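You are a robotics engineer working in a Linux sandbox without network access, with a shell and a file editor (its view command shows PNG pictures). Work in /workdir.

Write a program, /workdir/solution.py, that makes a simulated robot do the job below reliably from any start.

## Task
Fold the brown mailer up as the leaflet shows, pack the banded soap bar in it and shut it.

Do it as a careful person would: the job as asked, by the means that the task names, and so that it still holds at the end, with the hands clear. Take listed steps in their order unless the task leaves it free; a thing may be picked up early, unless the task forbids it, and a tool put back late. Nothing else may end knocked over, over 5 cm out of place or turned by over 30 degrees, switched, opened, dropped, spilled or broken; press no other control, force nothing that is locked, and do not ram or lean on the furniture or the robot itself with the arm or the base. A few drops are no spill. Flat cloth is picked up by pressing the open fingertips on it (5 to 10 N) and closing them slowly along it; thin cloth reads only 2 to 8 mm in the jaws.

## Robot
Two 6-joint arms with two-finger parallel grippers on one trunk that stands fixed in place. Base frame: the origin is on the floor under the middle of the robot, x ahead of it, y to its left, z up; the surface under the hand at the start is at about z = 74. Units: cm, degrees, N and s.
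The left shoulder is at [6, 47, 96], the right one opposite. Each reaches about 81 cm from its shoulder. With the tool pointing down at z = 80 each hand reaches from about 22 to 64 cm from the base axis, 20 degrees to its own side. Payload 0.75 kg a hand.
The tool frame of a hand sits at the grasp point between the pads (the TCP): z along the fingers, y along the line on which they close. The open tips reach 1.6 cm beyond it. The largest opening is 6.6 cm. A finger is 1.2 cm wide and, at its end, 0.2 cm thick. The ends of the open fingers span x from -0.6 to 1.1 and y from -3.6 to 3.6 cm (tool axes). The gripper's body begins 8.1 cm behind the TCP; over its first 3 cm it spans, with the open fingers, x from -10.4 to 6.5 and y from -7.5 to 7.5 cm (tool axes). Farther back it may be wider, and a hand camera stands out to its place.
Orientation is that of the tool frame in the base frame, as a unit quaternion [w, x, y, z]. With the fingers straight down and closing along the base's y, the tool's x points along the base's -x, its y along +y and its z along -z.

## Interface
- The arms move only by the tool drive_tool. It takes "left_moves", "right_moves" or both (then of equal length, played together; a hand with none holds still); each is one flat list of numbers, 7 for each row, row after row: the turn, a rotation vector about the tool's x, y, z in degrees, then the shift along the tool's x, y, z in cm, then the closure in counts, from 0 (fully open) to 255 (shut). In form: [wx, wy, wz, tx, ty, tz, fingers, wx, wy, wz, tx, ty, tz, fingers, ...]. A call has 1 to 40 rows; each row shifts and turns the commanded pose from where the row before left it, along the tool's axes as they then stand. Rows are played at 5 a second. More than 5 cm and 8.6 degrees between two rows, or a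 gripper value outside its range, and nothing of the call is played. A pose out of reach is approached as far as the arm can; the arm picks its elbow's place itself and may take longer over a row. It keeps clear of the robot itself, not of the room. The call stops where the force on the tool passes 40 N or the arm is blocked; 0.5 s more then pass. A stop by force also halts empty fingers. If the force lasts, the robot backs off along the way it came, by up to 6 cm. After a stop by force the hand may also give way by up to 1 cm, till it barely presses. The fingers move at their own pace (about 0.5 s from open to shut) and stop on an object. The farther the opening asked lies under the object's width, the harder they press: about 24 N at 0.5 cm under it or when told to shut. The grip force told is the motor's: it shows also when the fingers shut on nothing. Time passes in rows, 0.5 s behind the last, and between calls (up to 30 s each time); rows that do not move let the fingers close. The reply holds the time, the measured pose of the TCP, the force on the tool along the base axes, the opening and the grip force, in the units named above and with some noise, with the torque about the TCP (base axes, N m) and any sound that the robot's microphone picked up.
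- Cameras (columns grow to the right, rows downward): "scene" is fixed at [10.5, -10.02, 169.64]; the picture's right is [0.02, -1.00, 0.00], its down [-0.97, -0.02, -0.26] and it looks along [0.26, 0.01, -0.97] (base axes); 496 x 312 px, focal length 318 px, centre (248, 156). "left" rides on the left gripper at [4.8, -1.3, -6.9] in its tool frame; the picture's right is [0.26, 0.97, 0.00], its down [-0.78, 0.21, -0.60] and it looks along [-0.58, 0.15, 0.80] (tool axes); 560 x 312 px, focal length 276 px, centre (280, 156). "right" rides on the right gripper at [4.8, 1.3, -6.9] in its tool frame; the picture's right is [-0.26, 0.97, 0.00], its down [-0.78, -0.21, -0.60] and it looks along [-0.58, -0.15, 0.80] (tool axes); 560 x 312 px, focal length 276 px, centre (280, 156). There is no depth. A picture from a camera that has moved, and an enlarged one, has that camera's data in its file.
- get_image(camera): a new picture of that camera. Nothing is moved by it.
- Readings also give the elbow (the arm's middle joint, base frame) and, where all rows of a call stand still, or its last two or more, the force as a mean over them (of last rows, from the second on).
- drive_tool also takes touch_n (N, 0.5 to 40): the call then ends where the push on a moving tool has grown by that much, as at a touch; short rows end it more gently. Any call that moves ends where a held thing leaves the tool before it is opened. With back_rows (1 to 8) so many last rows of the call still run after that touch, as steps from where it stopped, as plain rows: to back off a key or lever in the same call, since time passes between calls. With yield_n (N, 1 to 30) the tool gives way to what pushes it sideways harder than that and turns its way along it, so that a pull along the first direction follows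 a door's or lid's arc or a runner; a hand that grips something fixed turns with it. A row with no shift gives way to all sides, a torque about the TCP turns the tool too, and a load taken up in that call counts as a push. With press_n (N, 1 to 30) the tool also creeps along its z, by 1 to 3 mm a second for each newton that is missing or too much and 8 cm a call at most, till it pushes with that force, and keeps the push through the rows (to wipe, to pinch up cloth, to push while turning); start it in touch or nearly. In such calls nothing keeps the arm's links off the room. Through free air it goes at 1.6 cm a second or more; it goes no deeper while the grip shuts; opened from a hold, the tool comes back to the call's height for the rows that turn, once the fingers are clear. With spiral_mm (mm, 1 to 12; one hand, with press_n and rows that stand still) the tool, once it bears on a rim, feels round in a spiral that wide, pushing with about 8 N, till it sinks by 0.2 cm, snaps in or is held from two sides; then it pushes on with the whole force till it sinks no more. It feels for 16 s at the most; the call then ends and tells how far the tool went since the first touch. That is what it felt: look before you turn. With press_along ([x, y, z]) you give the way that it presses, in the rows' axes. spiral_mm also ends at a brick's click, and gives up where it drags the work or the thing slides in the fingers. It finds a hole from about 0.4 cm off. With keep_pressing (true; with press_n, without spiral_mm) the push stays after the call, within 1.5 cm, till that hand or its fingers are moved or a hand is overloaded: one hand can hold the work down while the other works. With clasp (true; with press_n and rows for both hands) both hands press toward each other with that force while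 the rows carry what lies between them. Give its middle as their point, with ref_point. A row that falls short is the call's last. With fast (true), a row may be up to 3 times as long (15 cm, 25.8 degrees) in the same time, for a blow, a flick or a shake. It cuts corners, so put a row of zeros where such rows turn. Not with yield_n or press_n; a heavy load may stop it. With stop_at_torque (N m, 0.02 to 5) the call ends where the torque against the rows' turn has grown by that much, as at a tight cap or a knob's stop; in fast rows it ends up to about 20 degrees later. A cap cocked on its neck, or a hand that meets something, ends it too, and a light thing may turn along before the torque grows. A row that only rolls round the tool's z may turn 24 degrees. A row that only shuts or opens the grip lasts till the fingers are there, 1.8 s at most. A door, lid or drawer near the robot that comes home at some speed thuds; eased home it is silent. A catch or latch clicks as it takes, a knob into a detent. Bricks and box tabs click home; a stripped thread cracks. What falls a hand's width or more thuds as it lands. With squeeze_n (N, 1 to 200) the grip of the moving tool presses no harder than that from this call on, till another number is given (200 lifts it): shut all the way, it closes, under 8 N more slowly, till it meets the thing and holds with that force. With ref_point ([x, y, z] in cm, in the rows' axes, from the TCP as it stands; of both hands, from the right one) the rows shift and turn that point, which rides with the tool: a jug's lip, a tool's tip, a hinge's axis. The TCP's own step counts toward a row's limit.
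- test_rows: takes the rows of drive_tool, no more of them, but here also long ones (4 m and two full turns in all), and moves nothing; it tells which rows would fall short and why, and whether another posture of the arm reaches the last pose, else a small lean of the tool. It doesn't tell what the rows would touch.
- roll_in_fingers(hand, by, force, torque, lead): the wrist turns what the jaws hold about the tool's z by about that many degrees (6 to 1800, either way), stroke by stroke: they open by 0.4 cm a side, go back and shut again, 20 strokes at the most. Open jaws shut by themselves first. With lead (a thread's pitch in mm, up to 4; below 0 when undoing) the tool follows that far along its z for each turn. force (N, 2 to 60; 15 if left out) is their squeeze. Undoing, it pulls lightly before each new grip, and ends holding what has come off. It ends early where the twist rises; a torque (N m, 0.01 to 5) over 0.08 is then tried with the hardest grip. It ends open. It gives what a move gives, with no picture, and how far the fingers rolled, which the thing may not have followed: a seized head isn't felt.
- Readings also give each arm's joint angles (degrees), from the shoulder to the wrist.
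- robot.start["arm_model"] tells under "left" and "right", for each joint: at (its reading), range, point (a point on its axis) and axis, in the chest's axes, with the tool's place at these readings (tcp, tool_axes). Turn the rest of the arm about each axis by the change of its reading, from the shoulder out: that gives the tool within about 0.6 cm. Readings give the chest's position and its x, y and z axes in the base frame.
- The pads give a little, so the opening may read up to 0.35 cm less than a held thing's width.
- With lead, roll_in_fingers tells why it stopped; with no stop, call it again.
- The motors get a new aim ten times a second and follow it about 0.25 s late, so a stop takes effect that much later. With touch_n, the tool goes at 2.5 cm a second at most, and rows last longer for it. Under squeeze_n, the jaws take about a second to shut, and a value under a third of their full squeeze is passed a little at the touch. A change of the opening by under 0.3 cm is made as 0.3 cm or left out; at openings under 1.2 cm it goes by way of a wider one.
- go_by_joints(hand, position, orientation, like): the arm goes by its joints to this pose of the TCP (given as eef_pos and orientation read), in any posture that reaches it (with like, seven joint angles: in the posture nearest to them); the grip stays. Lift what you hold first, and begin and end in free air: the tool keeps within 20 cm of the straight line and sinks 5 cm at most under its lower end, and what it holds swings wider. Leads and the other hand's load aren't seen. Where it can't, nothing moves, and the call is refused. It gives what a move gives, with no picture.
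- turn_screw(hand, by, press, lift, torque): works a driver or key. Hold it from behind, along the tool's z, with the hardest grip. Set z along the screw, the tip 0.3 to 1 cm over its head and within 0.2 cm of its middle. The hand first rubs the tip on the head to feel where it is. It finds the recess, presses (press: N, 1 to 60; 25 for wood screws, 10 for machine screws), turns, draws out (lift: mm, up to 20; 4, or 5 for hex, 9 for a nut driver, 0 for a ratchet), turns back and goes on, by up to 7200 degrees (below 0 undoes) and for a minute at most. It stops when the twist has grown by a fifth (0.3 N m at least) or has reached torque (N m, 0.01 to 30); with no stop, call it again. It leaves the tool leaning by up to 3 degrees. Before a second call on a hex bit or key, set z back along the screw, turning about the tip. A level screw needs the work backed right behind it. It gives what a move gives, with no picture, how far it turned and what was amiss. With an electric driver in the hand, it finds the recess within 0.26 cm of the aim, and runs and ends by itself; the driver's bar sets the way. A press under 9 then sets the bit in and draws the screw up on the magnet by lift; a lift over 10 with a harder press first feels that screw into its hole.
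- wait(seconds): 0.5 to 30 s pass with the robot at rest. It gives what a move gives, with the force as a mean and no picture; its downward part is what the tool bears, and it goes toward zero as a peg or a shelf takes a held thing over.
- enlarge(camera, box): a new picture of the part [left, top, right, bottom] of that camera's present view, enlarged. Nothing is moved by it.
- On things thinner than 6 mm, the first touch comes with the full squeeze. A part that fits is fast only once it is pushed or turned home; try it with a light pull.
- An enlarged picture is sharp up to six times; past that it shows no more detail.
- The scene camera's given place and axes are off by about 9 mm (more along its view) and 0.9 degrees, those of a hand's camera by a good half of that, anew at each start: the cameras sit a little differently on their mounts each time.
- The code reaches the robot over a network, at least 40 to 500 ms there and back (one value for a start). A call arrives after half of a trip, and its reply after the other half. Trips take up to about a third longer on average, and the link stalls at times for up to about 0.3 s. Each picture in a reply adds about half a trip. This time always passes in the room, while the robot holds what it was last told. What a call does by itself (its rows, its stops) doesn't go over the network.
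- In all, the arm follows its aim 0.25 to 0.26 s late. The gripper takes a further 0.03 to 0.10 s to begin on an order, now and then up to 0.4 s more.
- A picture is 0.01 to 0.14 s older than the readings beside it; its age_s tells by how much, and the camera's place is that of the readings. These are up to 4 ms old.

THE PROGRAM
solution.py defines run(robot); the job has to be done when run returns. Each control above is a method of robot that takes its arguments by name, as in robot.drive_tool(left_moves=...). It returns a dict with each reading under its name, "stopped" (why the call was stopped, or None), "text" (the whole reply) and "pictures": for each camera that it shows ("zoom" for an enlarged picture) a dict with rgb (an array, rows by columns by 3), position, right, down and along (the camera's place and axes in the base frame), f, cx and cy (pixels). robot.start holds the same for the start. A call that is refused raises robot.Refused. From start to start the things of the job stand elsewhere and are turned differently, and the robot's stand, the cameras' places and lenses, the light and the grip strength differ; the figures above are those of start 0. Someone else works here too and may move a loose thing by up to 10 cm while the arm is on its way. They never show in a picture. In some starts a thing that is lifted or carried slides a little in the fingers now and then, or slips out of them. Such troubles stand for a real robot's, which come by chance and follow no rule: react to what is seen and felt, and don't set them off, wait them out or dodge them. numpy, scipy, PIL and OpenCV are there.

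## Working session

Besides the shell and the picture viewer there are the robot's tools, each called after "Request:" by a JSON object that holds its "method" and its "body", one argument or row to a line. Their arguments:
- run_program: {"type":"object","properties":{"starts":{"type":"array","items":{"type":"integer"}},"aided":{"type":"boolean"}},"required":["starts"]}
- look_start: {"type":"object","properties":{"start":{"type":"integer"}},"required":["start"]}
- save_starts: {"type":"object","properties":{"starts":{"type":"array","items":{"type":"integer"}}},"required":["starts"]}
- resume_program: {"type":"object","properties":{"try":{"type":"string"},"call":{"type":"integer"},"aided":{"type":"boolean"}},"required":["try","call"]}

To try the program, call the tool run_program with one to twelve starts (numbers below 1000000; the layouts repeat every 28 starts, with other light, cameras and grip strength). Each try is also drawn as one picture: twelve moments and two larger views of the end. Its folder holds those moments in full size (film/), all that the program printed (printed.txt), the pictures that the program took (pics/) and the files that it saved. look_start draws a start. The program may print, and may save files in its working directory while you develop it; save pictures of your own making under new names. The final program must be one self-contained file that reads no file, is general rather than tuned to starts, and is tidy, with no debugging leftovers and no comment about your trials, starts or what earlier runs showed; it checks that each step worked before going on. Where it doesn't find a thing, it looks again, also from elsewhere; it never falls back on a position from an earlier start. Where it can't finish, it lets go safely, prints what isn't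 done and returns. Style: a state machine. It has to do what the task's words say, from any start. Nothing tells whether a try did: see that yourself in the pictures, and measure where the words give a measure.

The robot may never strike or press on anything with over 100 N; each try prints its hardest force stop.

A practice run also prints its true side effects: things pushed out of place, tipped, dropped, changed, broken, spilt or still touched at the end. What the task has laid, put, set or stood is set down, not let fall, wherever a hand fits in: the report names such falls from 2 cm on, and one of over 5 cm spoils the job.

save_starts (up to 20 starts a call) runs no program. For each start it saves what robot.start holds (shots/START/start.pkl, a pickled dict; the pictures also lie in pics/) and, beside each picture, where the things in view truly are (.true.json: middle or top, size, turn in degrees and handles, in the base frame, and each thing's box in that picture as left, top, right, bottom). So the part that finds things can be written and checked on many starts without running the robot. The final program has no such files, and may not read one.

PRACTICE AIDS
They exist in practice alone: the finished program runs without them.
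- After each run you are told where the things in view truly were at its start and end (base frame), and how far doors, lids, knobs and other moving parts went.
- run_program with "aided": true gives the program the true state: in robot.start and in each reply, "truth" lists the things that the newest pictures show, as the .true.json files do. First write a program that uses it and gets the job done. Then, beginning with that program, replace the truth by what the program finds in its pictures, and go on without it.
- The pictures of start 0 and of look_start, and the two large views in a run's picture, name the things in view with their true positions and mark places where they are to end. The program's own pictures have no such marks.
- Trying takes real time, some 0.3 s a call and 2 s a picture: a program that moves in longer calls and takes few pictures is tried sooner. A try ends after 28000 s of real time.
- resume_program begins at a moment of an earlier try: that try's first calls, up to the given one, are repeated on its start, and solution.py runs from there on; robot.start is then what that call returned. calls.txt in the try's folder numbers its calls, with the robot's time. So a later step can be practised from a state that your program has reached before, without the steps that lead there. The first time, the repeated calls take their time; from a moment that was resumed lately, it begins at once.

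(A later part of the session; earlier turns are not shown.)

View /tmp/s.png

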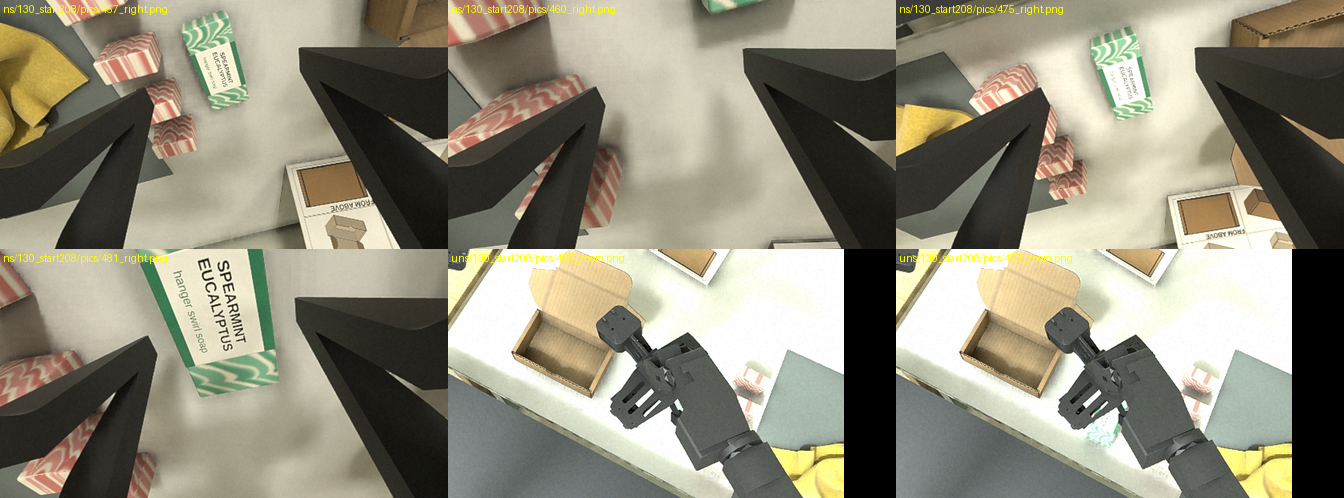

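View /tmp/s2.png

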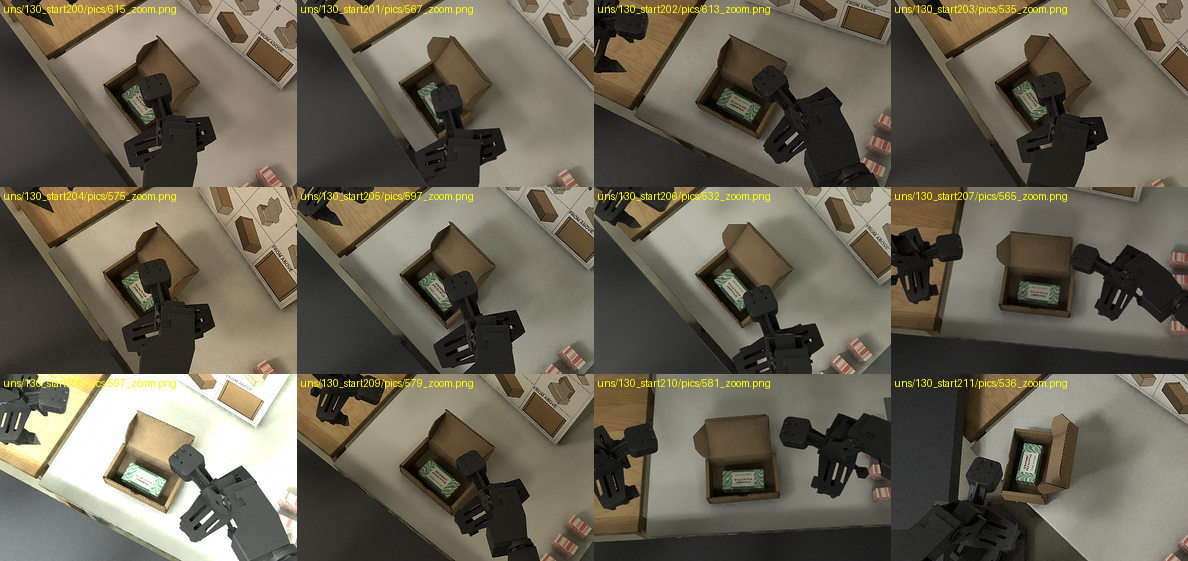

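Request:
{"method": "run_program", "body": {
  "starts": [212,213,214,215,216,217,218,219,220,221,222,223]
}}

```text
start 212: the program ran to its end; ended at 1250 s after 583 calls; force stops 0; side effects: none; picture: runs/131_start212/film.png
truly, at the start (base frame, cm): brown mailer middle [34.7, 1.7, 74.1], turned -61.0 degrees; banded soap bar middle [49.6, -24.3, 75.5], turned -3.0 degrees; brown mailer inside top [35.1, 1.9, 74.3], turned -61.0 degrees; brown mailer left outer wall middle [29.2, 11.9, 74.1], turned to -0.0 degrees (shut 90.0, open 0.0); brown mailer left back ear middle [36.4, 14.8, 74.1], turned to 0.0 degrees (shut 90.0, open 0.0); brown mailer back wall middle [41.7, 5.5, 74.1], turned to -0.0 degrees (shut 90.0, open 0.0); brown mailer left wall top middle [27.7, 14.6, 74.1], turned to -0.0 degrees (shut 90.0, open 0.0); brown mailer left front ear middle [22.8, 7.4, 74.1], turned to -0.0 degrees (shut 90.0, open 0.0); brown mailer left inner wall middle [26.3, 17.2, 74.1], turned to -0.0 degrees (shut 90.0, open 0.0); brown mailer front wall middle [27.8, -2.1, 74.1], turned to 0.0 degrees (shut 90.0, open 0.0); brown mailer left lid wing middle [43.9, 17.7, 74.1], turned to 0.0 degrees (shut 90.0, open 0.0); brown mailer lid middle [48.5, 9.2, 74.1], turned to -0.0 degrees (shut 90.0, open 0.0); brown mailer right back ear middle [46.7, -4.0, 74.1], turned to 0.0 degrees (shut 90.0, open 0.0); brown mailer right outer wall middle [40.3, -8.5, 74.1], turned to -0.0 degrees (shut 90.0, open 0.0); brown mailer right front ear middle [33.1, -11.4, 74.1], turned to -0.0 degrees (shut 90.0, open 0.0); guest soap middle [32.8, -37.0, 76.7], turned -92.0 degrees
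truly, at the end (base frame, cm): brown mailer middle [32.4, -3.6, 74.1], turned -92.0 degrees; guest soap middle [32.8, -37.0, 76.7], turned -92.0 degrees; guest soap middle [26.8, -37.0, 76.7], turned -87.0 degrees; guest soap middle [38.8, -37.0, 76.7], turned -88.0 degrees; guest soap middle [44.8, -37.0, 76.7], turned -93.0 degrees; brown mailer right wall top middle [32.2, -12.1, 79.7], turned to 80.8 degrees (shut 90.0, open 0.0); brown mailer right outer wall middle [32.2, -12.5, 76.9], turned to 89.6 degrees (shut 90.0, open 0.0); brown mailer right inner wall middle [32.2, -11.7, 77.1], turned to 98.4 degrees (shut 90.0, open 0.0); brown mailer left wall top middle [32.7, 4.9, 79.7], turned to 80.9 degrees (shut 90.0, open 0.0); brown mailer left outer wall middle [32.7, 5.2, 76.9], turned to 89.6 degrees (shut 90.0, open 0.0); brown mailer left inner wall middle [32.7, 4.5, 77.1], turned to 98.2 degrees (shut 90.0, open 0.0); brown mailer lid middle [32.5, -3.6, 79.4], turned to 91.3 degrees (shut 90.0, open 0.0); brown mailer tuck flap middle [27.6, -3.5, 76.8], turned to 88.2 degrees (shut 90.0, open 0.0); brown mailer front wall middle [27.3, -3.5, 76.9], turned to 89.1 degrees (shut 90.0, open 0.0); brown mailer back wall middle [37.5, -3.7, 76.9], turned to 91.3 degrees (shut 90.0, open 0.0); washcloth middle [34.1, -57.7, 76.0], its own corners [[35.4, -57.5, 74.5], [42.8, -65.9, 74.5], [22.0, -57.0, 74.5], [34.5, -43.8, 74.6]], 40% lying open
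truly, parts that move: brown mailer left outer wall turns from 90 (shut) to 0 (open) degrees: -0 at the start, -0 to 90.5 on the way, 89.6 at the end; brown mailer left back ear turns from 90 (shut) to 0 (open) degrees: 0 at the start, -33.1 to 139.5 on the way, 89.5 at the end; brown mailer back wall turns from 90 (shut) to 0 (open) degrees: -0 at the start, -0 to 149.5 on the way, 91.3 at the end; brown mailer left wall top turns from 90 (shut) to 0 (open) degrees: -0 at the start, -0 to 97.2 on the way, 80.9 at the end; brown mailer left front ear turns from 90 (shut) to 0 (open) degrees: -0 at the start, -7.1 to 148.5 on the way, 89.4 at the end; brown mailer left inner wall turns from 90 (shut) to 0 (open) degrees: -0 at the start, -0 to 110.6 on the way, 98.2 at the end; brown mailer front wall turns from 90 (shut) to 0 (open) degrees: 0 at the start, 0 to 138.1 on the way, 89.1 at the end; brown mailer left lid wing turns from 90 (shut) to 0 (open) degrees: 0 at the start, -0.6 to 164.1 on the way, 94.7 at the end
the soap bar is packed and the mailer is shut

start 213: the program ran to its end; ended at 1251 s after 602 calls; force stops 0; side effects: none; picture: runs/131_start213/film.png
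truly, at the start (base frame, cm): brown mailer middle [35.0, -3.7, 74.1], turned -66.0 degrees; banded soap bar middle [40.7, -26.8, 75.5], turned 7.0 degrees; brown mailer inside top [35.3, -3.5, 74.3], turned -66.0 degrees; brown mailer right inner wall middle [42.2, -19.8, 74.1], turned to -0.0 degrees (shut 90.0, open 0.0); guest soap middle [38.8, -37.0, 76.7], turned -88.0 degrees; brown mailer right wall top middle [40.9, -17.1, 74.1], turned to -0.0 degrees (shut 90.0, open 0.0); guest soap middle [32.8, -37.0, 76.7], turned -92.0 degrees; guest soap middle [44.8, -37.0, 76.7], turned -93.0 degrees; brown mailer right front ear middle [32.3, -16.7, 74.1], turned to -0.0 degrees (shut 90.0, open 0.0); brown mailer right outer wall middle [39.7, -14.3, 74.1], turned to -0.0 degrees (shut 90.0, open 0.0); guest soap middle [26.8, -37.0, 76.7], turned -87.0 degrees; brown mailer right back ear middle [46.4, -10.3, 74.1], turned to 0.0 degrees (shut 90.0, open 0.0); brown mailer left outer wall middle [30.2, 6.9, 74.1], turned to -0.0 degrees (shut 90.0, open 0.0); brown mailer left wall top middle [29.0, 9.7, 74.1], turned to -0.0 degrees (shut 90.0, open 0.0); brown mailer left front ear middle [23.5, 2.9, 74.1], turned to -0.0 degrees (shut 90.0, open 0.0); brown mailer front wall middle [27.8, -6.9, 74.1], turned to 0.0 degrees (shut 90.0, open 0.0)
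truly, at the end (base frame, cm): brown mailer middle [32.3, -4.0, 74.1], turned -91.0 degrees; guest soap middle [32.8, -37.0, 76.7], turned -92.0 degrees; guest soap middle [26.8, -37.0, 76.7], turned -87.0 degrees; guest soap middle [38.8, -37.0, 76.7], turned -88.0 degrees; brown mailer right wall top middle [32.2, -12.5, 79.7], turned to 80.8 degrees (shut 90.0, open 0.0); guest soap middle [44.8, -37.0, 76.7], turned -93.0 degrees; brown mailer right outer wall middle [32.1, -12.9, 76.9], turned to 89.6 degrees (shut 90.0, open 0.0); brown mailer right inner wall middle [32.2, -12.1, 77.1], turned to 98.3 degrees (shut 90.0, open 0.0); brown mailer right lid wing middle [32.2, -11.6, 77.4], turned to 94.3 degrees (shut 90.0, open 0.0); brown mailer left wall top middle [32.5, 4.5, 79.7], turned to 80.6 degrees (shut 90.0, open 0.0); brown mailer left outer wall middle [32.5, 4.8, 76.9], turned to 89.6 degrees (shut 90.0, open 0.0); brown mailer lid middle [32.3, -4.0, 79.4], turned to 91.3 degrees (shut 90.0, open 0.0); brown mailer left inner wall middle [32.5, 4.1, 77.1], turned to 98.5 degrees (shut 90.0, open 0.0); brown mailer tuck flap middle [27.4, -3.9, 76.8], turned to 88.2 degrees (shut 90.0, open 0.0); brown mailer front wall middle [27.1, -3.9, 76.9], turned to 89.1 degrees (shut 90.0, open 0.0); brown mailer back wall middle [37.4, -4.1, 76.9], turned to 91.4 degrees (shut 90.0, open 0.0)
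truly, parts that move: brown mailer right inner wall turns from 90 (shut) to 0 (open) degrees: -0 at the start, -0 to 110.7 on the way, 98.3 at the end; brown mailer right wall top turns from 90 (shut) to 0 (open) degrees: -0 at the start, -0.3 to 98.4 on the way, 80.8 at the end; brown mailer right front ear turns from 90 (shut) to 0 (open) degrees: -0 at the start, -10.4 to 147.4 on the way, 89.4 at the end; brown mailer right outer wall turns from 90 (shut) to 0 (open) degrees: -0 at the start, -0.1 to 90.5 on the way, 89.6 at the end; brown mailer right back ear turns from 90 (shut) to 0 (open) degrees: 0 at the start, -28.3 to 142.9 on the way, 89.5 at the end; brown mailer left outer wall turns from 90 (shut) to 0 (open) degrees: -0 at the start, -0 to 90.5 on the way, 89.6 at the end; brown mailer left wall top turns from 90 (shut) to 0 (open) degrees: -0 at the start, -0 to 97.5 on the way, 80.6 at the end; brown mailer left front ear turns from 90 (shut) to 0 (open) degrees: -0 at the start, -10.4 to 150.3 on the way, 89.4 at the end
the soap bar is packed and the mailer is shut

start 214: the program ran to its end; ended at 1283 s after 621 calls; force stops 0; side effects: none; picture: runs/131_start214/film.png
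truly, at the start (base frame, cm): brown mailer middle [33.6, -6.5, 74.1], turned -97.0 degrees; banded soap bar middle [28.1, -30.0, 75.5], turned -179.0 degrees; brown mailer inside top [34.0, -6.5, 74.3], turned -97.0 degrees; brown mailer front wall middle [25.8, -5.6, 74.1], turned to 0.0 degrees (shut 90.0, open 0.0); brown mailer left front ear middle [27.1, 5.1, 74.1], turned to -0.0 degrees (shut 90.0, open 0.0); brown mailer left outer wall middle [35.0, 5.0, 74.1], turned to -0.0 degrees (shut 90.0, open 0.0); brown mailer left wall top middle [35.3, 8.1, 74.1], turned to -0.0 degrees (shut 90.0, open 0.0); brown mailer left inner wall middle [35.7, 11.1, 74.1], turned to -0.0 degrees (shut 90.0, open 0.0); brown mailer left back ear middle [42.6, 3.3, 74.1], turned to 0.0 degrees (shut 90.0, open 0.0); brown mailer back wall middle [41.5, -7.4, 74.1], turned to -0.0 degrees (shut 90.0, open 0.0); brown mailer right front ear middle [24.6, -16.2, 74.1], turned to -0.0 degrees (shut 90.0, open 0.0); brown mailer right outer wall middle [32.2, -18.0, 74.1], turned to -0.0 degrees (shut 90.0, open 0.0); guest soap middle [32.8, -42.0, 76.7], turned -92.0 degrees; guest soap middle [26.8, -42.0, 76.7], turned -87.0 degrees; guest soap middle [38.8, -42.0, 76.7], turned -88.0 degrees; brown mailer right wall top middle [31.9, -21.1, 74.1], turned to -0.0 degrees (shut 90.0, open 0.0)
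truly, at the end (base frame, cm): guest soap middle [32.8, -42.0, 76.7], turned -92.0 degrees; guest soap middle [26.8, -42.0, 76.7], turned -87.0 degrees; guest soap middle [38.8, -42.0, 76.7], turned -88.0 degrees; guest soap middle [44.8, -42.0, 76.7], turned -93.0 degrees; brown mailer right wall top middle [32.8, -15.4, 79.7], turned to 81.3 degrees (shut 90.0, open 0.0); brown mailer right outer wall middle [32.8, -15.8, 76.9], turned to 89.6 degrees (shut 90.0, open 0.0); brown mailer right inner wall middle [32.7, -15.1, 77.1], turned to 97.9 degrees (shut 90.0, open 0.0); brown mailer right lid wing middle [32.8, -14.5, 77.4], turned to 94.0 degrees (shut 90.0, open 0.0); brown mailer left wall top middle [32.4, 1.6, 79.7], turned to 85.0 degrees (shut 90.0, open 0.0); brown mailer left outer wall middle [32.4, 1.9, 76.9], turned to 89.5 degrees (shut 90.0, open 0.0); brown mailer left inner wall middle [32.4, 1.2, 77.0], turned to 94.3 degrees (shut 90.0, open 0.0); brown mailer lid middle [32.6, -6.9, 79.4], turned to 91.3 degrees (shut 90.0, open 0.0); brown mailer tuck flap middle [27.7, -7.0, 76.8], turned to 88.2 degrees (shut 90.0, open 0.0); brown mailer front wall middle [27.4, -7.0, 76.9], turned to 89.1 degrees (shut 90.0, open 0.0); brown mailer back wall middle [37.6, -6.8, 76.9], turned to 91.4 degrees (shut 90.0, open 0.0); washcloth middle [34.1, -62.7, 76.0], its own corners [[35.4, -62.5, 74.5], [42.9, -70.9, 74.5], [22.1, -62.0, 74.5], [34.6, -48.8, 74.6]], 40% lying open
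truly, parts that move: brown mailer front wall turns from 90 (shut) to 0 (open) degrees: 0 at the start, 0 to 139.7 on the way, 89.1 at the end; brown mailer left front ear turns from 90 (shut) to 0 (open) degrees: -0 at the start, -10.3 to 148.9 on the way, 89.4 at the end; brown mailer left outer wall turns from 90 (shut) to 0 (open) degrees: -0 at the start, -0 to 90.5 on the way, 89.5 at the end; brown mailer left wall top turns from 90 (shut) to 0 (open) degrees: -0 at the start, -0 to 98.5 on the way, 85 at the end; brown mailer left inner wall turns from 90 (shut) to 0 (open) degrees: -0 at the start, -0.1 to 110 on the way, 94.3 at the end; brown mailer left back ear turns from 90 (shut) to 0 (open) degrees: 0 at the start, -31.8 to 138.9 on the way, 89.4 at the end; brown mailer back wall turns from 90 (shut) to 0 (open) degrees: -0 at the start, -0 to 149.2 on the way, 91.4 at the end; brown mailer right front ear turns from 90 (shut) to 0 (open) degrees: -0 at the start, -10.3 to 145.8 on the way, 89.4 at the end
fold the left ears in: the left hand did not get hold of the card
the soap bar is packed and the mailer is shut

start 215: the program ran to its end; ended at 1257 s after 594 calls; force stops 0; side effects: none; picture: runs/131_start215/film.png
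truly, at the start (base frame, cm): brown mailer middle [31.2, -3.2, 74.1], turned -108.0 degrees; banded soap bar middle [28.0, -33.4, 75.5], turned -4.0 degrees; brown mailer inside top [31.6, -3.3, 74.3], turned -108.0 degrees; guest soap middle [44.8, -42.0, 76.7], turned -93.0 degrees; guest soap middle [38.8, -42.0, 76.7], turned -88.0 degrees; brown mailer right lid wing middle [43.1, -17.3, 74.1], turned to 0.0 degrees (shut 90.0, open 0.0); guest soap middle [26.8, -42.0, 76.7], turned -87.0 degrees; brown mailer left outer wall middle [34.8, 7.8, 74.1], turned to -0.0 degrees (shut 90.0, open 0.0); brown mailer left back ear middle [41.9, 4.6, 74.1], turned to 0.0 degrees (shut 90.0, open 0.0); brown mailer back wall middle [38.7, -5.7, 74.1], turned to -0.0 degrees (shut 90.0, open 0.0); brown mailer left wall top middle [35.7, 10.7, 74.1], turned to -0.0 degrees (shut 90.0, open 0.0); brown mailer left front ear middle [27.1, 9.4, 74.1], turned to -0.0 degrees (shut 90.0, open 0.0); brown mailer front wall middle [23.7, -0.8, 74.1], turned to 0.0 degrees (shut 90.0, open 0.0); brown mailer left inner wall middle [36.6, 13.6, 74.1], turned to -0.0 degrees (shut 90.0, open 0.0); brown mailer right back ear middle [35.2, -15.8, 74.1], turned to 0.0 degrees (shut 90.0, open 0.0); brown mailer left lid wing middle [49.1, 1.1, 74.1], turned to 0.0 degrees (shut 90.0, open 0.0)
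truly, at the end (base frame, cm): guest soap middle [32.8, -42.0, 76.7], turned -92.0 degrees; guest soap middle [26.8, -42.0, 76.7], turned -87.0 degrees; guest soap middle [38.8, -42.0, 76.7], turned -88.0 degrees; brown mailer right wall top middle [31.8, -15.6, 79.7], turned to 80.7 degrees (shut 90.0, open 0.0); guest soap middle [44.8, -42.0, 76.7], turned -93.0 degrees; brown mailer right outer wall middle [31.8, -16.0, 76.9], turned to 89.6 degrees (shut 90.0, open 0.0); brown mailer right inner wall middle [31.8, -15.3, 77.1], turned to 98.4 degrees (shut 90.0, open 0.0); brown mailer right lid wing middle [31.8, -14.7, 77.4], turned to 93.1 degrees (shut 90.0, open 0.0); brown mailer left wall top middle [31.8, 1.4, 79.7], turned to 80.8 degrees (shut 90.0, open 0.0); brown mailer left outer wall middle [31.8, 1.7, 76.9], turned to 89.6 degrees (shut 90.0, open 0.0); brown mailer left inner wall middle [31.8, 1.0, 77.1], turned to 98.3 degrees (shut 90.0, open 0.0); brown mailer lid middle [31.8, -7.1, 79.4], turned to 91.4 degrees (shut 90.0, open 0.0); brown mailer tuck flap middle [26.9, -7.1, 76.8], turned to 88.2 degrees (shut 90.0, open 0.0); brown mailer front wall middle [26.6, -7.1, 76.9], turned to 89.2 degrees (shut 90.0, open 0.0); brown mailer back wall middle [36.9, -7.1, 76.9], turned to 91.3 degrees (shut 90.0, open 0.0); washcloth middle [34.1, -62.7, 76.0], its own corners [[35.4, -62.5, 74.5], [42.8, -70.9, 74.5], [22.0, -62.0, 74.5], [34.5, -48.8, 74.6]], 40% lying open
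truly, parts that move: brown mailer right lid wing turns from 90 (shut) to 0 (open) degrees: 0 at the start, -0.2 to 162.8 on the way, 93.1 at the end; brown mailer left outer wall turns from 90 (shut) to 0 (open) degrees: -0 at the start, -0 to 90.5 on the way, 89.6 at the end; brown mailer left back ear turns from 90 (shut) to 0 (open) degrees: 0 at the start, -27.8 to 138.7 on the way, 89.5 at the end; brown mailer back wall turns from 90 (shut) to 0 (open) degrees: -0 at the start, -0 to 148.2 on the way, 91.3 at the end; brown mailer left wall top turns from 90 (shut) to 0 (open) degrees: -0 at the start, -0 to 97.5 on the way, 80.8 at the end; brown mailer left front ear turns from 90 (shut) to 0 (open) degrees: -0 at the start, -10.5 to 149 on the way, 89.4 at the end; brown mailer front wall turns from 90 (shut) to 0 (open) degrees: 0 at the start, 0 to 139.8 on the way, 89.2 at the end; brown mailer left inner wall turns from 90 (shut) to 0 (open) degrees: -0 at the start, -0 to 111.3 on the way, 98.3 at the end
the soap bar is packed and the mailer is shut

start 216: the program ran to its end; ended at 1235 s after 601 calls; force stops 0; side effects: none; picture: runs/131_start216/film.png
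truly, at the start (base frame, cm): brown mailer middle [34.3, 3.7, 74.1], turned -61.0 degrees; banded soap bar middle [31.9, -23.7, 75.5], turned -13.0 degrees; brown mailer inside top [34.7, 3.9, 74.3], turned -61.0 degrees; guest soap middle [32.8, -32.0, 76.7], turned -92.0 degrees; guest soap middle [38.8, -32.0, 76.7], turned -88.0 degrees; guest soap middle [26.8, -32.0, 76.7], turned -87.0 degrees; guest soap middle [44.8, -32.0, 76.7], turned -93.0 degrees; brown mailer right front ear middle [32.8, -9.4, 74.1], turned to -0.0 degrees (shut 90.0, open 0.0); brown mailer right inner wall middle [43.0, -11.7, 74.1], turned to -0.0 degrees (shut 90.0, open 0.0); brown mailer right wall top middle [41.5, -9.1, 74.1], turned to -0.0 degrees (shut 90.0, open 0.0); brown mailer left front ear middle [22.3, 9.3, 74.1], turned to -0.0 degrees (shut 90.0, open 0.0); brown mailer left outer wall middle [28.7, 13.8, 74.1], turned to -0.0 degrees (shut 90.0, open 0.0); brown mailer front wall middle [27.5, -0.1, 74.1], turned to 0.0 degrees (shut 90.0, open 0.0); brown mailer right outer wall middle [40.0, -6.4, 74.1], turned to -0.0 degrees (shut 90.0, open 0.0); brown mailer left wall top middle [27.2, 16.5, 74.1], turned to -0.0 degrees (shut 90.0, open 0.0); brown mailer left inner wall middle [25.7, 19.1, 74.1], turned to -0.0 degrees (shut 90.0, open 0.0)
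truly, at the end (base frame, cm): guest soap middle [32.8, -32.0, 76.7], turned -92.0 degrees; guest soap middle [26.8, -32.0, 76.7], turned -87.0 degrees; guest soap middle [38.8, -32.0, 76.7], turned -88.0 degrees; guest soap middle [44.8, -32.0, 76.7], turned -93.0 degrees; brown mailer right wall top middle [32.6, -10.4, 79.7], turned to 80.7 degrees (shut 90.0, open 0.0); brown mailer right outer wall middle [32.6, -10.8, 76.9], turned to 89.6 degrees (shut 90.0, open 0.0); brown mailer right inner wall middle [32.6, -10.1, 77.1], turned to 98.4 degrees (shut 90.0, open 0.0); brown mailer right lid wing middle [32.7, -9.5, 77.4], turned to 93.0 degrees (shut 90.0, open 0.0); brown mailer left wall top middle [32.6, 6.6, 79.7], turned to 82.1 degrees (shut 90.0, open 0.0); brown mailer left outer wall middle [32.6, 6.9, 76.9], turned to 89.5 degrees (shut 90.0, open 0.0); brown mailer left inner wall middle [32.6, 6.2, 77.1], turned to 97.1 degrees (shut 90.0, open 0.0); brown mailer lid middle [32.6, -1.9, 79.4], turned to 91.3 degrees (shut 90.0, open 0.0); washcloth middle [34.1, -52.7, 76.0], its own corners [[35.4, -52.5, 74.5], [42.9, -60.9, 74.5], [22.1, -52.0, 74.5], [34.6, -38.8, 74.6]], 40% lying open; brown mailer tuck flap middle [27.7, -1.9, 76.8], turned to 88.2 degrees (shut 90.0, open 0.0); brown mailer front wall middle [27.4, -1.9, 76.9], turned to 89.1 degrees (shut 90.0, open 0.0); brown mailer back wall middle [37.7, -1.9, 76.9], turned to 91.3 degrees (shut 90.0, open 0.0)
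truly, parts that move: brown mailer right front ear turns from 90 (shut) to 0 (open) degrees: -0 at the start, -9.8 to 148.2 on the way, 89.4 at the end; brown mailer right inner wall turns from 90 (shut) to 0 (open) degrees: -0 at the start, -0 to 111.4 on the way, 98.4 at the end; brown mailer right wall top turns from 90 (shut) to 0 (open) degrees: -0 at the start, -0.3 to 98.2 on the way, 80.7 at the end; brown mailer left front ear turns from 90 (shut) to 0 (open) degrees: -0 at the start, -9.8 to 150.2 on the way, 89.4 at the end; brown mailer left outer wall turns from 90 (shut) to 0 (open) degrees: -0 at the start, -0 to 90.5 on the way, 89.5 at the end; brown mailer front wall turns from 90 (shut) to 0 (open) degrees: 0 at the start, 0 to 139.4 on the way, 89.1 at the end; brown mailer right outer wall turns from 90 (shut) to 0 (open) degrees: -0 at the start, -0.3 to 90.5 on the way, 89.6 at the end; brown mailer left wall top turns from 90 (shut) to 0 (open) degrees: -0 at the start, -0 to 98 on the way, 82.1 at the end
the soap bar is packed and the mailer is shut

start 217: the program ran to its end; ended at 1419 s after 598 calls; force stops 0; side effects: none; picture: runs/131_start217/film.png
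truly, at the start (base frame, cm): brown mailer middle [37.4, -2.8, 74.1], turned -92.0 degrees; banded soap bar middle [49.6, -25.0, 75.5], turned 17.0 degrees; brown mailer inside top [37.8, -2.8, 74.3], turned -92.0 degrees; brown mailer left outer wall middle [37.8, 8.8, 74.1], turned to -0.0 degrees (shut 90.0, open 0.0); brown mailer left front ear middle [30.1, 8.3, 74.1], turned to -0.0 degrees (shut 90.0, open 0.0); brown mailer left wall top middle [38.0, 11.9, 74.1], turned to -0.0 degrees (shut 90.0, open 0.0); brown mailer front wall middle [29.5, -2.4, 74.1], turned to 0.0 degrees (shut 90.0, open 0.0); brown mailer left inner wall middle [38.1, 14.9, 74.1], turned to -0.0 degrees (shut 90.0, open 0.0); brown mailer left back ear middle [45.6, 7.6, 74.1], turned to 0.0 degrees (shut 90.0, open 0.0); brown mailer back wall middle [45.3, -3.1, 74.1], turned to -0.0 degrees (shut 90.0, open 0.0); brown mailer right front ear middle [29.1, -13.2, 74.1], turned to -0.0 degrees (shut 90.0, open 0.0); brown mailer right wall top middle [36.7, -17.5, 74.1], turned to -0.0 degrees (shut 90.0, open 0.0); brown mailer right outer wall middle [36.9, -14.4, 74.1], turned to -0.0 degrees (shut 90.0, open 0.0); brown mailer right inner wall middle [36.6, -20.5, 74.1], turned to -0.0 degrees (shut 90.0, open 0.0); brown mailer left lid wing middle [53.5, 6.2, 74.1], turned to 0.0 degrees (shut 90.0, open 0.0); brown mailer lid middle [53.0, -3.5, 74.1], turned to -0.0 degrees (shut 90.0, open 0.0)
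truly, at the end (base frame, cm): guest soap middle [32.8, -37.0, 76.7], turned -92.0 degrees; guest soap middle [26.8, -37.0, 76.7], turned -87.0 degrees; guest soap middle [38.8, -37.0, 76.7], turned -88.0 degrees; guest soap middle [44.8, -37.0, 76.7], turned -93.0 degrees; brown mailer right wall top middle [32.3, -11.5, 79.7], turned to 80.0 degrees (shut 90.0, open 0.0); brown mailer right outer wall middle [32.3, -11.8, 76.9], turned to 89.6 degrees (shut 90.0, open 0.0); brown mailer right inner wall middle [32.3, -11.1, 77.1], turned to 99.1 degrees (shut 90.0, open 0.0); brown mailer right lid wing middle [32.4, -10.5, 77.4], turned to 94.9 degrees (shut 90.0, open 0.0); brown mailer left wall top middle [32.1, 5.6, 79.7], turned to 83.7 degrees (shut 90.0, open 0.0); brown mailer left outer wall middle [32.1, 5.9, 76.9], turned to 89.5 degrees (shut 90.0, open 0.0); brown mailer left inner wall middle [32.1, 5.2, 77.1], turned to 95.5 degrees (shut 90.0, open 0.0); brown mailer lid middle [32.3, -2.9, 79.4], turned to 91.3 degrees (shut 90.0, open 0.0); brown mailer tuck flap middle [27.3, -3.0, 76.8], turned to 88.2 degrees (shut 90.0, open 0.0); brown mailer front wall middle [27.0, -3.0, 76.9], turned to 89.1 degrees (shut 90.0, open 0.0); brown mailer back wall middle [37.3, -2.9, 76.9], turned to 91.4 degrees (shut 90.0, open 0.0); washcloth middle [34.1, -57.7, 76.0], its own corners [[35.4, -57.5, 74.5], [42.8, -65.9, 74.5], [22.0, -57.0, 74.5], [34.5, -43.8, 74.6]], 40% lying open
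truly, parts that move: brown mailer left outer wall turns from 90 (shut) to 0 (open) degrees: -0 at the start, -0 to 90.5 on the way, 89.5 at the end; brown mailer left front ear turns from 90 (shut) to 0 (open) degrees: -0 at the start, -8.4 to 147.8 on the way, 89.4 at the end; brown mailer left wall top turns from 90 (shut) to 0 (open) degrees: -0 at the start, -0 to 97.1 on the way, 83.7 at the end; brown mailer front wall turns from 90 (shut) to 0 (open) degrees: 0 at the start, 0 to 138.7 on the way, 89.1 at the end; brown mailer left inner wall turns from 90 (shut) to 0 (open) degrees: -0 at the start, -0 to 110 on the way, 95.5 at the end; brown mailer left back ear turns from 90 (shut) to 0 (open) degrees: 0 at the start, -30.1 to 136.1 on the way, 89.5 at the end; brown mailer back wall turns from 90 (shut) to 0 (open) degrees: -0 at the start, -0 to 148.8 on the way, 91.4 at the end; brown mailer right front ear turns from 90 (shut) to 0 (open) degrees: -0 at the start, -8.4 to 148.5 on the way, 89.4 at the end
the soap bar is packed and the mailer is shut

start 218: the program ran to its end; ended at 1351 s after 605 calls; force stops 0; side effects: none; picture: runs/131_start218/film.png
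truly, at the start (base frame, cm): brown mailer middle [31.2, -4.3, 74.1], turned -91.0 degrees; banded soap bar middle [44.9, -25.4, 75.5], turned 36.0 degrees; brown mailer inside top [31.6, -4.3, 74.3], turned -91.0 degrees; guest soap middle [38.8, -37.0, 76.7], turned -88.0 degrees; guest soap middle [32.8, -37.0, 76.7], turned -92.0 degrees; guest soap middle [44.8, -37.0, 76.7], turned -93.0 degrees; guest soap middle [26.8, -37.0, 76.7], turned -87.0 degrees; brown mailer right inner wall middle [30.9, -21.9, 74.1], turned to -0.0 degrees (shut 90.0, open 0.0); brown mailer right wall top middle [31.0, -18.9, 74.1], turned to -0.0 degrees (shut 90.0, open 0.0); brown mailer right back ear middle [38.8, -15.1, 74.1], turned to 0.0 degrees (shut 90.0, open 0.0); brown mailer right outer wall middle [31.0, -15.9, 74.1], turned to -0.0 degrees (shut 90.0, open 0.0); washcloth middle [34.1, -57.7, 76.0], its own corners [[35.4, -57.5, 74.5], [42.9, -65.9, 74.5], [22.1, -57.0, 74.5], [34.6, -43.8, 74.6]], 40% lying open; brown mailer left outer wall middle [31.3, 7.3, 74.1], turned to -0.0 degrees (shut 90.0, open 0.0); brown mailer left front ear middle [23.5, 6.6, 74.1], turned to -0.0 degrees (shut 90.0, open 0.0); brown mailer left wall top middle [31.3, 10.4, 74.1], turned to -0.0 degrees (shut 90.0, open 0.0); brown mailer right lid wing middle [46.7, -14.1, 74.1], turned to 0.0 degrees (shut 90.0, open 0.0)
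truly, at the end (base frame, cm): guest soap middle [32.8, -37.0, 76.7], turned -92.0 degrees; guest soap middle [26.8, -37.0, 76.7], turned -87.0 degrees; guest soap middle [38.8, -37.0, 76.7], turned -88.0 degrees; guest soap middle [44.8, -37.0, 76.7], turned -93.0 degrees; brown mailer right wall top middle [32.7, -11.7, 79.7], turned to 81.2 degrees (shut 90.0, open 0.0); brown mailer right outer wall middle [32.7, -12.0, 76.9], turned to 89.6 degrees (shut 90.0, open 0.0); brown mailer right inner wall middle [32.7, -11.3, 77.1], turned to 98.0 degrees (shut 90.0, open 0.0); brown mailer left wall top middle [32.6, 5.4, 79.7], turned to 80.6 degrees (shut 90.0, open 0.0); brown mailer left outer wall middle [32.6, 5.7, 76.9], turned to 89.6 degrees (shut 90.0, open 0.0); brown mailer left inner wall middle [32.6, 5.0, 77.1], turned to 98.6 degrees (shut 90.0, open 0.0); brown mailer lid middle [32.7, -3.2, 79.4], turned to 91.3 degrees (shut 90.0, open 0.0); brown mailer front wall middle [27.5, -3.2, 76.9], turned to 89.1 degrees (shut 90.0, open 0.0); washcloth middle [34.1, -57.7, 76.0], its own corners [[35.4, -57.5, 74.5], [42.9, -65.9, 74.5], [22.1, -57.0, 74.5], [34.6, -43.8, 74.6]], 40% lying open
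truly, parts that move: brown mailer right inner wall turns from 90 (shut) to 0 (open) degrees: -0 at the start, -0 to 110.5 on the way, 98 at the end; brown mailer right wall top turns from 90 (shut) to 0 (open) degrees: -0 at the start, -0.3 to 98.2 on the way, 81.2 at the end; brown mailer right back ear turns from 90 (shut) to 0 (open) degrees: 0 at the start, -30.2 to 147.8 on the way, 89.5 at the end; brown mailer right outer wall turns from 90 (shut) to 0 (open) degrees: -0 at the start, -0.2 to 90.5 on the way, 89.6 at the end; brown mailer left outer wall turns from 90 (shut) to 0 (open) degrees: -0 at the start, -0 to 90.5 on the way, 89.6 at the end; brown mailer left front ear turns from 90 (shut) to 0 (open) degrees: -0 at the start, -10.4 to 150.2 on the way, 89.4 at the end; brown mailer left wall top turns from 90 (shut) to 0 (open) degrees: -0 at the start, -0 to 98.3 on the way, 80.6 at the end; brown mailer right lid wing turns from 90 (shut) to 0 (open) degrees: 0 at the start, -0.3 to 162.2 on the way, 93.5 at the end
lift the front wall: the mailer is not where it was
lift the front wall: the mailer is not where it was
roll the left wall in: the mailer is not where it was
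the soap bar is packed and the mailer is shut

start 219: the program ran to its end; ended at 1412 s after 591 calls; force stops 0; side effects: none; picture: runs/131_start219/film.png
truly, at the start (base frame, cm): brown mailer middle [34.5, 1.4, 74.1], turned -100.0 degrees; banded soap bar middle [38.8, -28.0, 75.5], turned -21.0 degrees; brown mailer inside top [34.9, 1.3, 74.3], turned -100.0 degrees; brown mailer right inner wall middle [31.4, -16.0, 74.1], turned to -0.0 degrees (shut 90.0, open 0.0); brown mailer right wall top middle [31.9, -13.0, 74.1], turned to -0.0 degrees (shut 90.0, open 0.0); brown mailer right back ear middle [40.2, -10.5, 74.1], turned to 0.0 degrees (shut 90.0, open 0.0); brown mailer right outer wall middle [32.4, -10.0, 74.1], turned to -0.0 degrees (shut 90.0, open 0.0); guest soap middle [38.8, -37.0, 76.7], turned -88.0 degrees; guest soap middle [32.8, -37.0, 76.7], turned -92.0 degrees; brown mailer right lid wing middle [48.2, -10.9, 74.1], turned to 0.0 degrees (shut 90.0, open 0.0); guest soap middle [44.8, -37.0, 76.7], turned -93.0 degrees; guest soap middle [26.8, -37.0, 76.7], turned -87.0 degrees; brown mailer right front ear middle [25.0, -7.8, 74.1], turned to -0.0 degrees (shut 90.0, open 0.0); brown mailer left front ear middle [28.7, 13.3, 74.1], turned to -0.0 degrees (shut 90.0, open 0.0); brown mailer front wall middle [26.7, 2.8, 74.1], turned to 0.0 degrees (shut 90.0, open 0.0); brown mailer back wall middle [42.3, 0.0, 74.1], turned to -0.0 degrees (shut 90.0, open 0.0)
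truly, at the end (base frame, cm): brown mailer middle [33.2, -3.5, 74.1], turned -90.0 degrees; guest soap middle [32.8, -37.0, 76.7], turned -92.0 degrees; guest soap middle [26.8, -37.0, 76.7], turned -87.0 degrees; guest soap middle [38.8, -37.0, 76.7], turned -88.0 degrees; brown mailer right wall top middle [33.3, -12.0, 79.7], turned to 81.6 degrees (shut 90.0, open 0.0); guest soap middle [44.8, -37.0, 76.7], turned -93.0 degrees; brown mailer right outer wall middle [33.3, -12.4, 76.9], turned to 89.5 degrees (shut 90.0, open 0.0); brown mailer right inner wall middle [33.3, -11.7, 77.1], turned to 97.6 degrees (shut 90.0, open 0.0); brown mailer left wall top middle [33.2, 5.0, 79.7], turned to 80.9 degrees (shut 90.0, open 0.0); brown mailer left outer wall middle [33.2, 5.3, 76.9], turned to 89.6 degrees (shut 90.0, open 0.0); brown mailer lid middle [33.3, -3.5, 79.4], turned to 91.3 degrees (shut 90.0, open 0.0); brown mailer left inner wall middle [33.2, 4.6, 77.1], turned to 98.2 degrees (shut 90.0, open 0.0); brown mailer front wall middle [28.0, -3.5, 76.9], turned to 89.1 degrees (shut 90.0, open 0.0); brown mailer tuck flap middle [28.3, -3.5, 76.8], turned to 88.2 degrees (shut 90.0, open 0.0); brown mailer back wall middle [38.3, -3.5, 76.9], turned to 91.4 degrees (shut 90.0, open 0.0); washcloth middle [34.1, -57.7, 76.0], its own corners [[35.4, -57.5, 74.5], [42.8, -65.9, 74.5], [22.0, -57.0, 74.5], [34.5, -43.8, 74.6]], 40% lying open
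truly, parts that move: brown mailer right inner wall turns from 90 (shut) to 0 (open) degrees: -0 at the start, -0 to 110.4 on the way, 97.6 at the end; brown mailer right wall top turns from 90 (shut) to 0 (open) degrees: -0 at the start, -0.3 to 98.1 on the way, 81.6 at the end; brown mailer right back ear turns from 90 (shut) to 0 (open) degrees: 0 at the start, -29 to 144.4 on the way, 89.5 at the end; brown mailer right outer wall turns from 90 (shut) to 0 (open) degrees: -0 at the start, -0.1 to 90.5 on the way, 89.5 at the end; brown mailer right lid wing turns from 90 (shut) to 0 (open) degrees: 0 at the start, -0.3 to 164 on the way, 94.6 at the end; brown mailer right front ear turns from 90 (shut) to 0 (open) degrees: -0 at the start, -9.3 to 144.5 on the way, 89.4 at the end; brown mailer left front ear turns from 90 (shut) to 0 (open) degrees: -0 at the start, -9.3 to 148.6 on the way, 89.4 at the end; brown mailer front wall turns from 90 (shut) to 0 (open) degrees: 0 at the start, 0 to 139.2 on the way, 89.1 at the end
the soap bar is packed and the mailer is shut

start 220: the program ran to its end; ended at 1246 s after 607 calls; force stops 0; side effects: none; picture: runs/131_start220/film.png
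truly, at the start (base frame, cm): brown mailer middle [36.9, -1.4, 74.1], turned -116.0 degrees; banded soap bar middle [33.0, -32.5, 75.5], turned 0.0 degrees; brown mailer inside top [37.3, -1.6, 74.3], turned -116.0 degrees; brown mailer left front ear middle [34.6, 11.6, 74.1], turned to -0.0 degrees (shut 90.0, open 0.0); brown mailer front wall middle [29.8, 2.0, 74.1], turned to 0.0 degrees (shut 90.0, open 0.0); guest soap middle [38.8, -42.0, 76.7], turned -88.0 degrees; guest soap middle [32.8, -42.0, 76.7], turned -92.0 degrees; brown mailer left outer wall middle [41.9, 9.0, 74.1], turned to -0.0 degrees (shut 90.0, open 0.0); guest soap middle [44.8, -42.0, 76.7], turned -93.0 degrees; brown mailer left wall top middle [43.3, 11.8, 74.1], turned to -0.0 degrees (shut 90.0, open 0.0); guest soap middle [26.8, -42.0, 76.7], turned -87.0 degrees; brown mailer left inner wall middle [44.6, 14.5, 74.1], turned to -0.0 degrees (shut 90.0, open 0.0); brown mailer left back ear middle [48.5, 4.9, 74.1], turned to 0.0 degrees (shut 90.0, open 0.0); brown mailer back wall middle [44.0, -4.8, 74.1], turned to -0.0 degrees (shut 90.0, open 0.0); brown mailer right front ear middle [25.2, -7.7, 74.1], turned to -0.0 degrees (shut 90.0, open 0.0); brown mailer right outer wall middle [31.8, -11.8, 74.1], turned to -0.0 degrees (shut 90.0, open 0.0)
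truly, at the end (base frame, cm): guest soap middle [32.8, -42.0, 76.7], turned -92.0 degrees; guest soap middle [26.8, -42.0, 76.7], turned -87.0 degrees; guest soap middle [38.8, -42.0, 76.7], turned -88.0 degrees; brown mailer right wall top middle [33.8, -15.9, 79.7], turned to 79.9 degrees (shut 90.0, open 0.0); guest soap middle [44.8, -42.0, 76.7], turned -93.0 degrees; brown mailer right outer wall middle [33.8, -16.2, 76.9], turned to 89.6 degrees (shut 90.0, open 0.0); brown mailer right inner wall middle [33.8, -15.5, 77.1], turned to 99.2 degrees (shut 90.0, open 0.0); brown mailer right lid wing middle [33.9, -14.9, 77.4], turned to 92.8 degrees (shut 90.0, open 0.0); brown mailer left wall top middle [33.1, 1.2, 79.7], turned to 80.5 degrees (shut 90.0, open 0.0); brown mailer lid middle [33.5, -7.4, 79.4], turned to 91.3 degrees (shut 90.0, open 0.0); brown mailer left outer wall middle [33.1, 1.5, 76.9], turned to 89.6 degrees (shut 90.0, open 0.0); brown mailer left inner wall middle [33.1, 0.8, 77.1], turned to 98.6 degrees (shut 90.0, open 0.0); brown mailer front wall middle [28.3, -7.6, 76.9], turned to 89.1 degrees (shut 90.0, open 0.0); brown mailer tuck flap middle [28.6, -7.6, 76.8], turned to 88.2 degrees (shut 90.0, open 0.0); brown mailer back wall middle [38.6, -7.1, 76.9], turned to 91.3 degrees (shut 90.0, open 0.0); washcloth middle [34.1, -62.7, 76.0], its own corners [[35.4, -62.5, 74.5], [42.8, -70.9, 74.5], [22.0, -62.0, 74.5], [34.5, -48.8, 74.6]], 40% lying open
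truly, parts that move: brown mailer left front ear turns from 90 (shut) to 0 (open) degrees: -0 at the start, -10.1 to 147.8 on the way, 89.4 at the end; brown mailer front wall turns from 90 (shut) to 0 (open) degrees: 0 at the start, 0 to 139.6 on the way, 89.1 at the end; brown mailer left outer wall turns from 90 (shut) to 0 (open) degrees: -0 at the start, -0 to 90.5 on the way, 89.6 at the end; brown mailer left wall top turns from 90 (shut) to 0 (open) degrees: -0 at the start, -0 to 94.6 on the way, 80.5 at the end; brown mailer left inner wall turns from 90 (shut) to 0 (open) degrees: -0 at the start, -0.1 to 111.5 on the way, 98.6 at the end; brown mailer left back ear turns from 90 (shut) to 0 (open) degrees: 0 at the start, -25.4 to 140.1 on the way, 89.5 at the end; brown mailer back wall turns from 90 (shut) to 0 (open) degrees: -0 at the start, -0 to 147 on the way, 91.3 at the end; brown mailer right front ear turns from 90 (shut) to 0 (open) degrees: -0 at the start, -10.1 to 143.1 on the way, 89.4 at the end
the soap bar is packed and the mailer is shut

start 221: the program ran to its end; ended at 1226 s after 557 calls; force stops 0; side effects: none; picture: runs/131_start221/film.png
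truly, at the start (base frame, cm): brown mailer middle [35.0, 3.0, 74.1], turned -79.0 degrees; banded soap bar middle [28.9, -26.1, 75.5], turned -29.0 degrees; brown mailer inside top [35.4, 3.0, 74.3], turned -79.0 degrees; brown mailer front wall middle [27.3, 1.5, 74.1], turned to 0.0 degrees (shut 90.0, open 0.0); brown mailer left front ear middle [25.4, 12.0, 74.1], turned to -0.0 degrees (shut 90.0, open 0.0); brown mailer left outer wall middle [32.9, 14.4, 74.1], turned to -0.0 degrees (shut 90.0, open 0.0); brown mailer left wall top middle [32.3, 17.4, 74.1], turned to -0.0 degrees (shut 90.0, open 0.0); guest soap middle [32.8, -37.0, 76.7], turned -92.0 degrees; guest soap middle [38.8, -37.0, 76.7], turned -88.0 degrees; brown mailer back wall middle [42.8, 4.4, 74.1], turned to -0.0 degrees (shut 90.0, open 0.0); guest soap middle [26.8, -37.0, 76.7], turned -87.0 degrees; brown mailer left inner wall middle [31.7, 20.3, 74.1], turned to -0.0 degrees (shut 90.0, open 0.0); brown mailer left back ear middle [40.6, 15.0, 74.1], turned to 0.0 degrees (shut 90.0, open 0.0); brown mailer right outer wall middle [37.2, -8.4, 74.1], turned to -0.0 degrees (shut 90.0, open 0.0); brown mailer right inner wall middle [38.4, -14.4, 74.1], turned to -0.0 degrees (shut 90.0, open 0.0); guest soap middle [44.8, -37.0, 76.7], turned -93.0 degrees
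truly, at the end (base frame, cm): guest soap middle [32.8, -37.0, 76.7], turned -92.0 degrees; guest soap middle [26.8, -37.0, 76.7], turned -87.0 degrees; guest soap middle [38.8, -37.0, 76.7], turned -88.0 degrees; guest soap middle [44.8, -37.0, 76.7], turned -93.0 degrees; brown mailer right wall top middle [32.3, -11.9, 79.7], turned to 81.1 degrees (shut 90.0, open 0.0); brown mailer right outer wall middle [32.3, -12.2, 76.9], turned to 89.6 degrees (shut 90.0, open 0.0); brown mailer right inner wall middle [32.3, -11.5, 77.1], turned to 98.1 degrees (shut 90.0, open 0.0); brown mailer left wall top middle [31.9, 5.1, 79.7], turned to 85.0 degrees (shut 90.0, open 0.0); brown mailer left outer wall middle [31.9, 5.5, 76.9], turned to 89.5 degrees (shut 90.0, open 0.0); brown mailer left inner wall middle [31.9, 4.8, 77.0], turned to 94.2 degrees (shut 90.0, open 0.0); brown mailer left lid wing middle [32.0, 4.2, 77.4], turned to 93.9 degrees (shut 90.0, open 0.0); brown mailer lid middle [32.1, -3.4, 79.4], turned to 91.4 degrees (shut 90.0, open 0.0); brown mailer front wall middle [26.9, -3.5, 76.9], turned to 89.2 degrees (shut 90.0, open 0.0); brown mailer tuck flap middle [27.2, -3.5, 76.8], turned to 88.1 degrees (shut 90.0, open 0.0); brown mailer back wall middle [37.2, -3.2, 76.9], turned to 91.3 degrees (shut 90.0, open 0.0); washcloth middle [34.1, -57.7, 76.0], its own corners [[35.4, -57.5, 74.5], [42.8, -65.9, 74.5], [22.0, -57.0, 74.5], [34.5, -43.8, 74.6]], 40% lying open
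truly, parts that move: brown mailer front wall turns from 90 (shut) to 0 (open) degrees: 0 at the start, 0 to 138.5 on the way, 89.2 at the end; brown mailer left front ear turns from 90 (shut) to 0 (open) degrees: -0 at the start, -7.8 to 147.5 on the way, 89.4 at the end; brown mailer left outer wall turns from 90 (shut) to 0 (open) degrees: -0 at the start, -0 to 90.5 on the way, 89.5 at the end; brown mailer left wall top turns from 90 (shut) to 0 (open) degrees: -0 at the start, -0 to 97.3 on the way, 85 at the end; brown mailer back wall turns from 90 (shut) to 0 (open) degrees: -0 at the start, -0 to 147.1 on the way, 91.3 at the end; brown mailer left inner wall turns from 90 (shut) to 0 (open) degrees: -0 at the start, -0.1 to 110.4 on the way, 94.2 at the end; brown mailer left back ear turns from 90 (shut) to 0 (open) degrees: 0 at the start, -25.6 to 140.9 on the way, 89.4 at the end; brown mailer right outer wall turns from 90 (shut) to 0 (open) degrees: -0 at the start, -0.2 to 90.5 on the way, 89.6 at the end
the soap bar is packed and the mailer is shut

start 222: the program ran to its end; ended at 1167 s after 554 calls; force stops 0; side effects: none; picture: runs/131_start222/film.png
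truly, at the start (base frame, cm): brown mailer middle [40.0, 1.2, 74.1], turned -122.0 degrees; banded soap bar middle [35.3, -25.8, 75.5], turned 11.0 degrees; brown mailer inside top [40.3, 0.9, 74.3], turned -122.0 degrees; guest soap middle [44.8, -37.0, 76.7], turned -93.0 degrees; guest soap middle [38.8, -37.0, 76.7], turned -88.0 degrees; brown mailer front wall middle [33.3, 5.4, 74.1], turned to 0.0 degrees (shut 90.0, open 0.0); brown mailer right lid wing middle [48.0, -15.4, 74.1], turned to 0.0 degrees (shut 90.0, open 0.0); brown mailer left front ear middle [39.2, 14.4, 74.1], turned to -0.0 degrees (shut 90.0, open 0.0); guest soap middle [32.8, -37.0, 76.7], turned -92.0 degrees; brown mailer right back ear middle [40.8, -12.1, 74.1], turned to 0.0 degrees (shut 90.0, open 0.0); brown mailer left outer wall middle [46.2, 10.9, 74.1], turned to -0.0 degrees (shut 90.0, open 0.0); brown mailer left wall top middle [47.9, 13.5, 74.1], turned to -0.0 degrees (shut 90.0, open 0.0); brown mailer right front ear middle [27.7, -3.7, 74.1], turned to -0.0 degrees (shut 90.0, open 0.0); brown mailer right inner wall middle [30.5, -13.8, 74.1], turned to -0.0 degrees (shut 90.0, open 0.0); guest soap middle [26.8, -37.0, 76.7], turned -87.0 degrees; brown mailer right wall top middle [32.1, -11.2, 74.1], turned to -0.0 degrees (shut 90.0, open 0.0)
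truly, at the end (base frame, cm): brown mailer middle [32.9, -3.4, 74.1], turned -92.0 degrees; guest soap middle [32.8, -37.0, 76.7], turned -92.0 degrees; guest soap middle [26.8, -37.0, 76.7], turned -87.0 degrees; guest soap middle [38.8, -37.0, 76.7], turned -88.0 degrees; guest soap middle [44.8, -37.0, 76.7], turned -93.0 degrees; brown mailer right wall top middle [32.6, -12.0, 79.7], turned to 80.5 degrees (shut 90.0, open 0.0); brown mailer right outer wall middle [32.6, -12.3, 76.9], turned to 89.6 degrees (shut 90.0, open 0.0); brown mailer right inner wall middle [32.6, -11.6, 77.1], turned to 98.6 degrees (shut 90.0, open 0.0); brown mailer right lid wing middle [32.7, -11.0, 77.4], turned to 93.8 degrees (shut 90.0, open 0.0); brown mailer left wall top middle [33.3, 5.1, 79.7], turned to 81.2 degrees (shut 90.0, open 0.0); brown mailer left outer wall middle [33.3, 5.4, 76.9], turned to 89.6 degrees (shut 90.0, open 0.0); brown mailer left inner wall middle [33.3, 4.7, 77.1], turned to 98.0 degrees (shut 90.0, open 0.0); brown mailer lid middle [33.0, -3.4, 79.4], turned to 91.3 degrees (shut 90.0, open 0.0); brown mailer tuck flap middle [28.1, -3.2, 76.8], turned to 88.2 degrees (shut 90.0, open 0.0); brown mailer front wall middle [27.8, -3.2, 76.9], turned to 89.1 degrees (shut 90.0, open 0.0); brown mailer back wall middle [38.0, -3.6, 76.9], turned to 91.3 degrees (shut 90.0, open 0.0)
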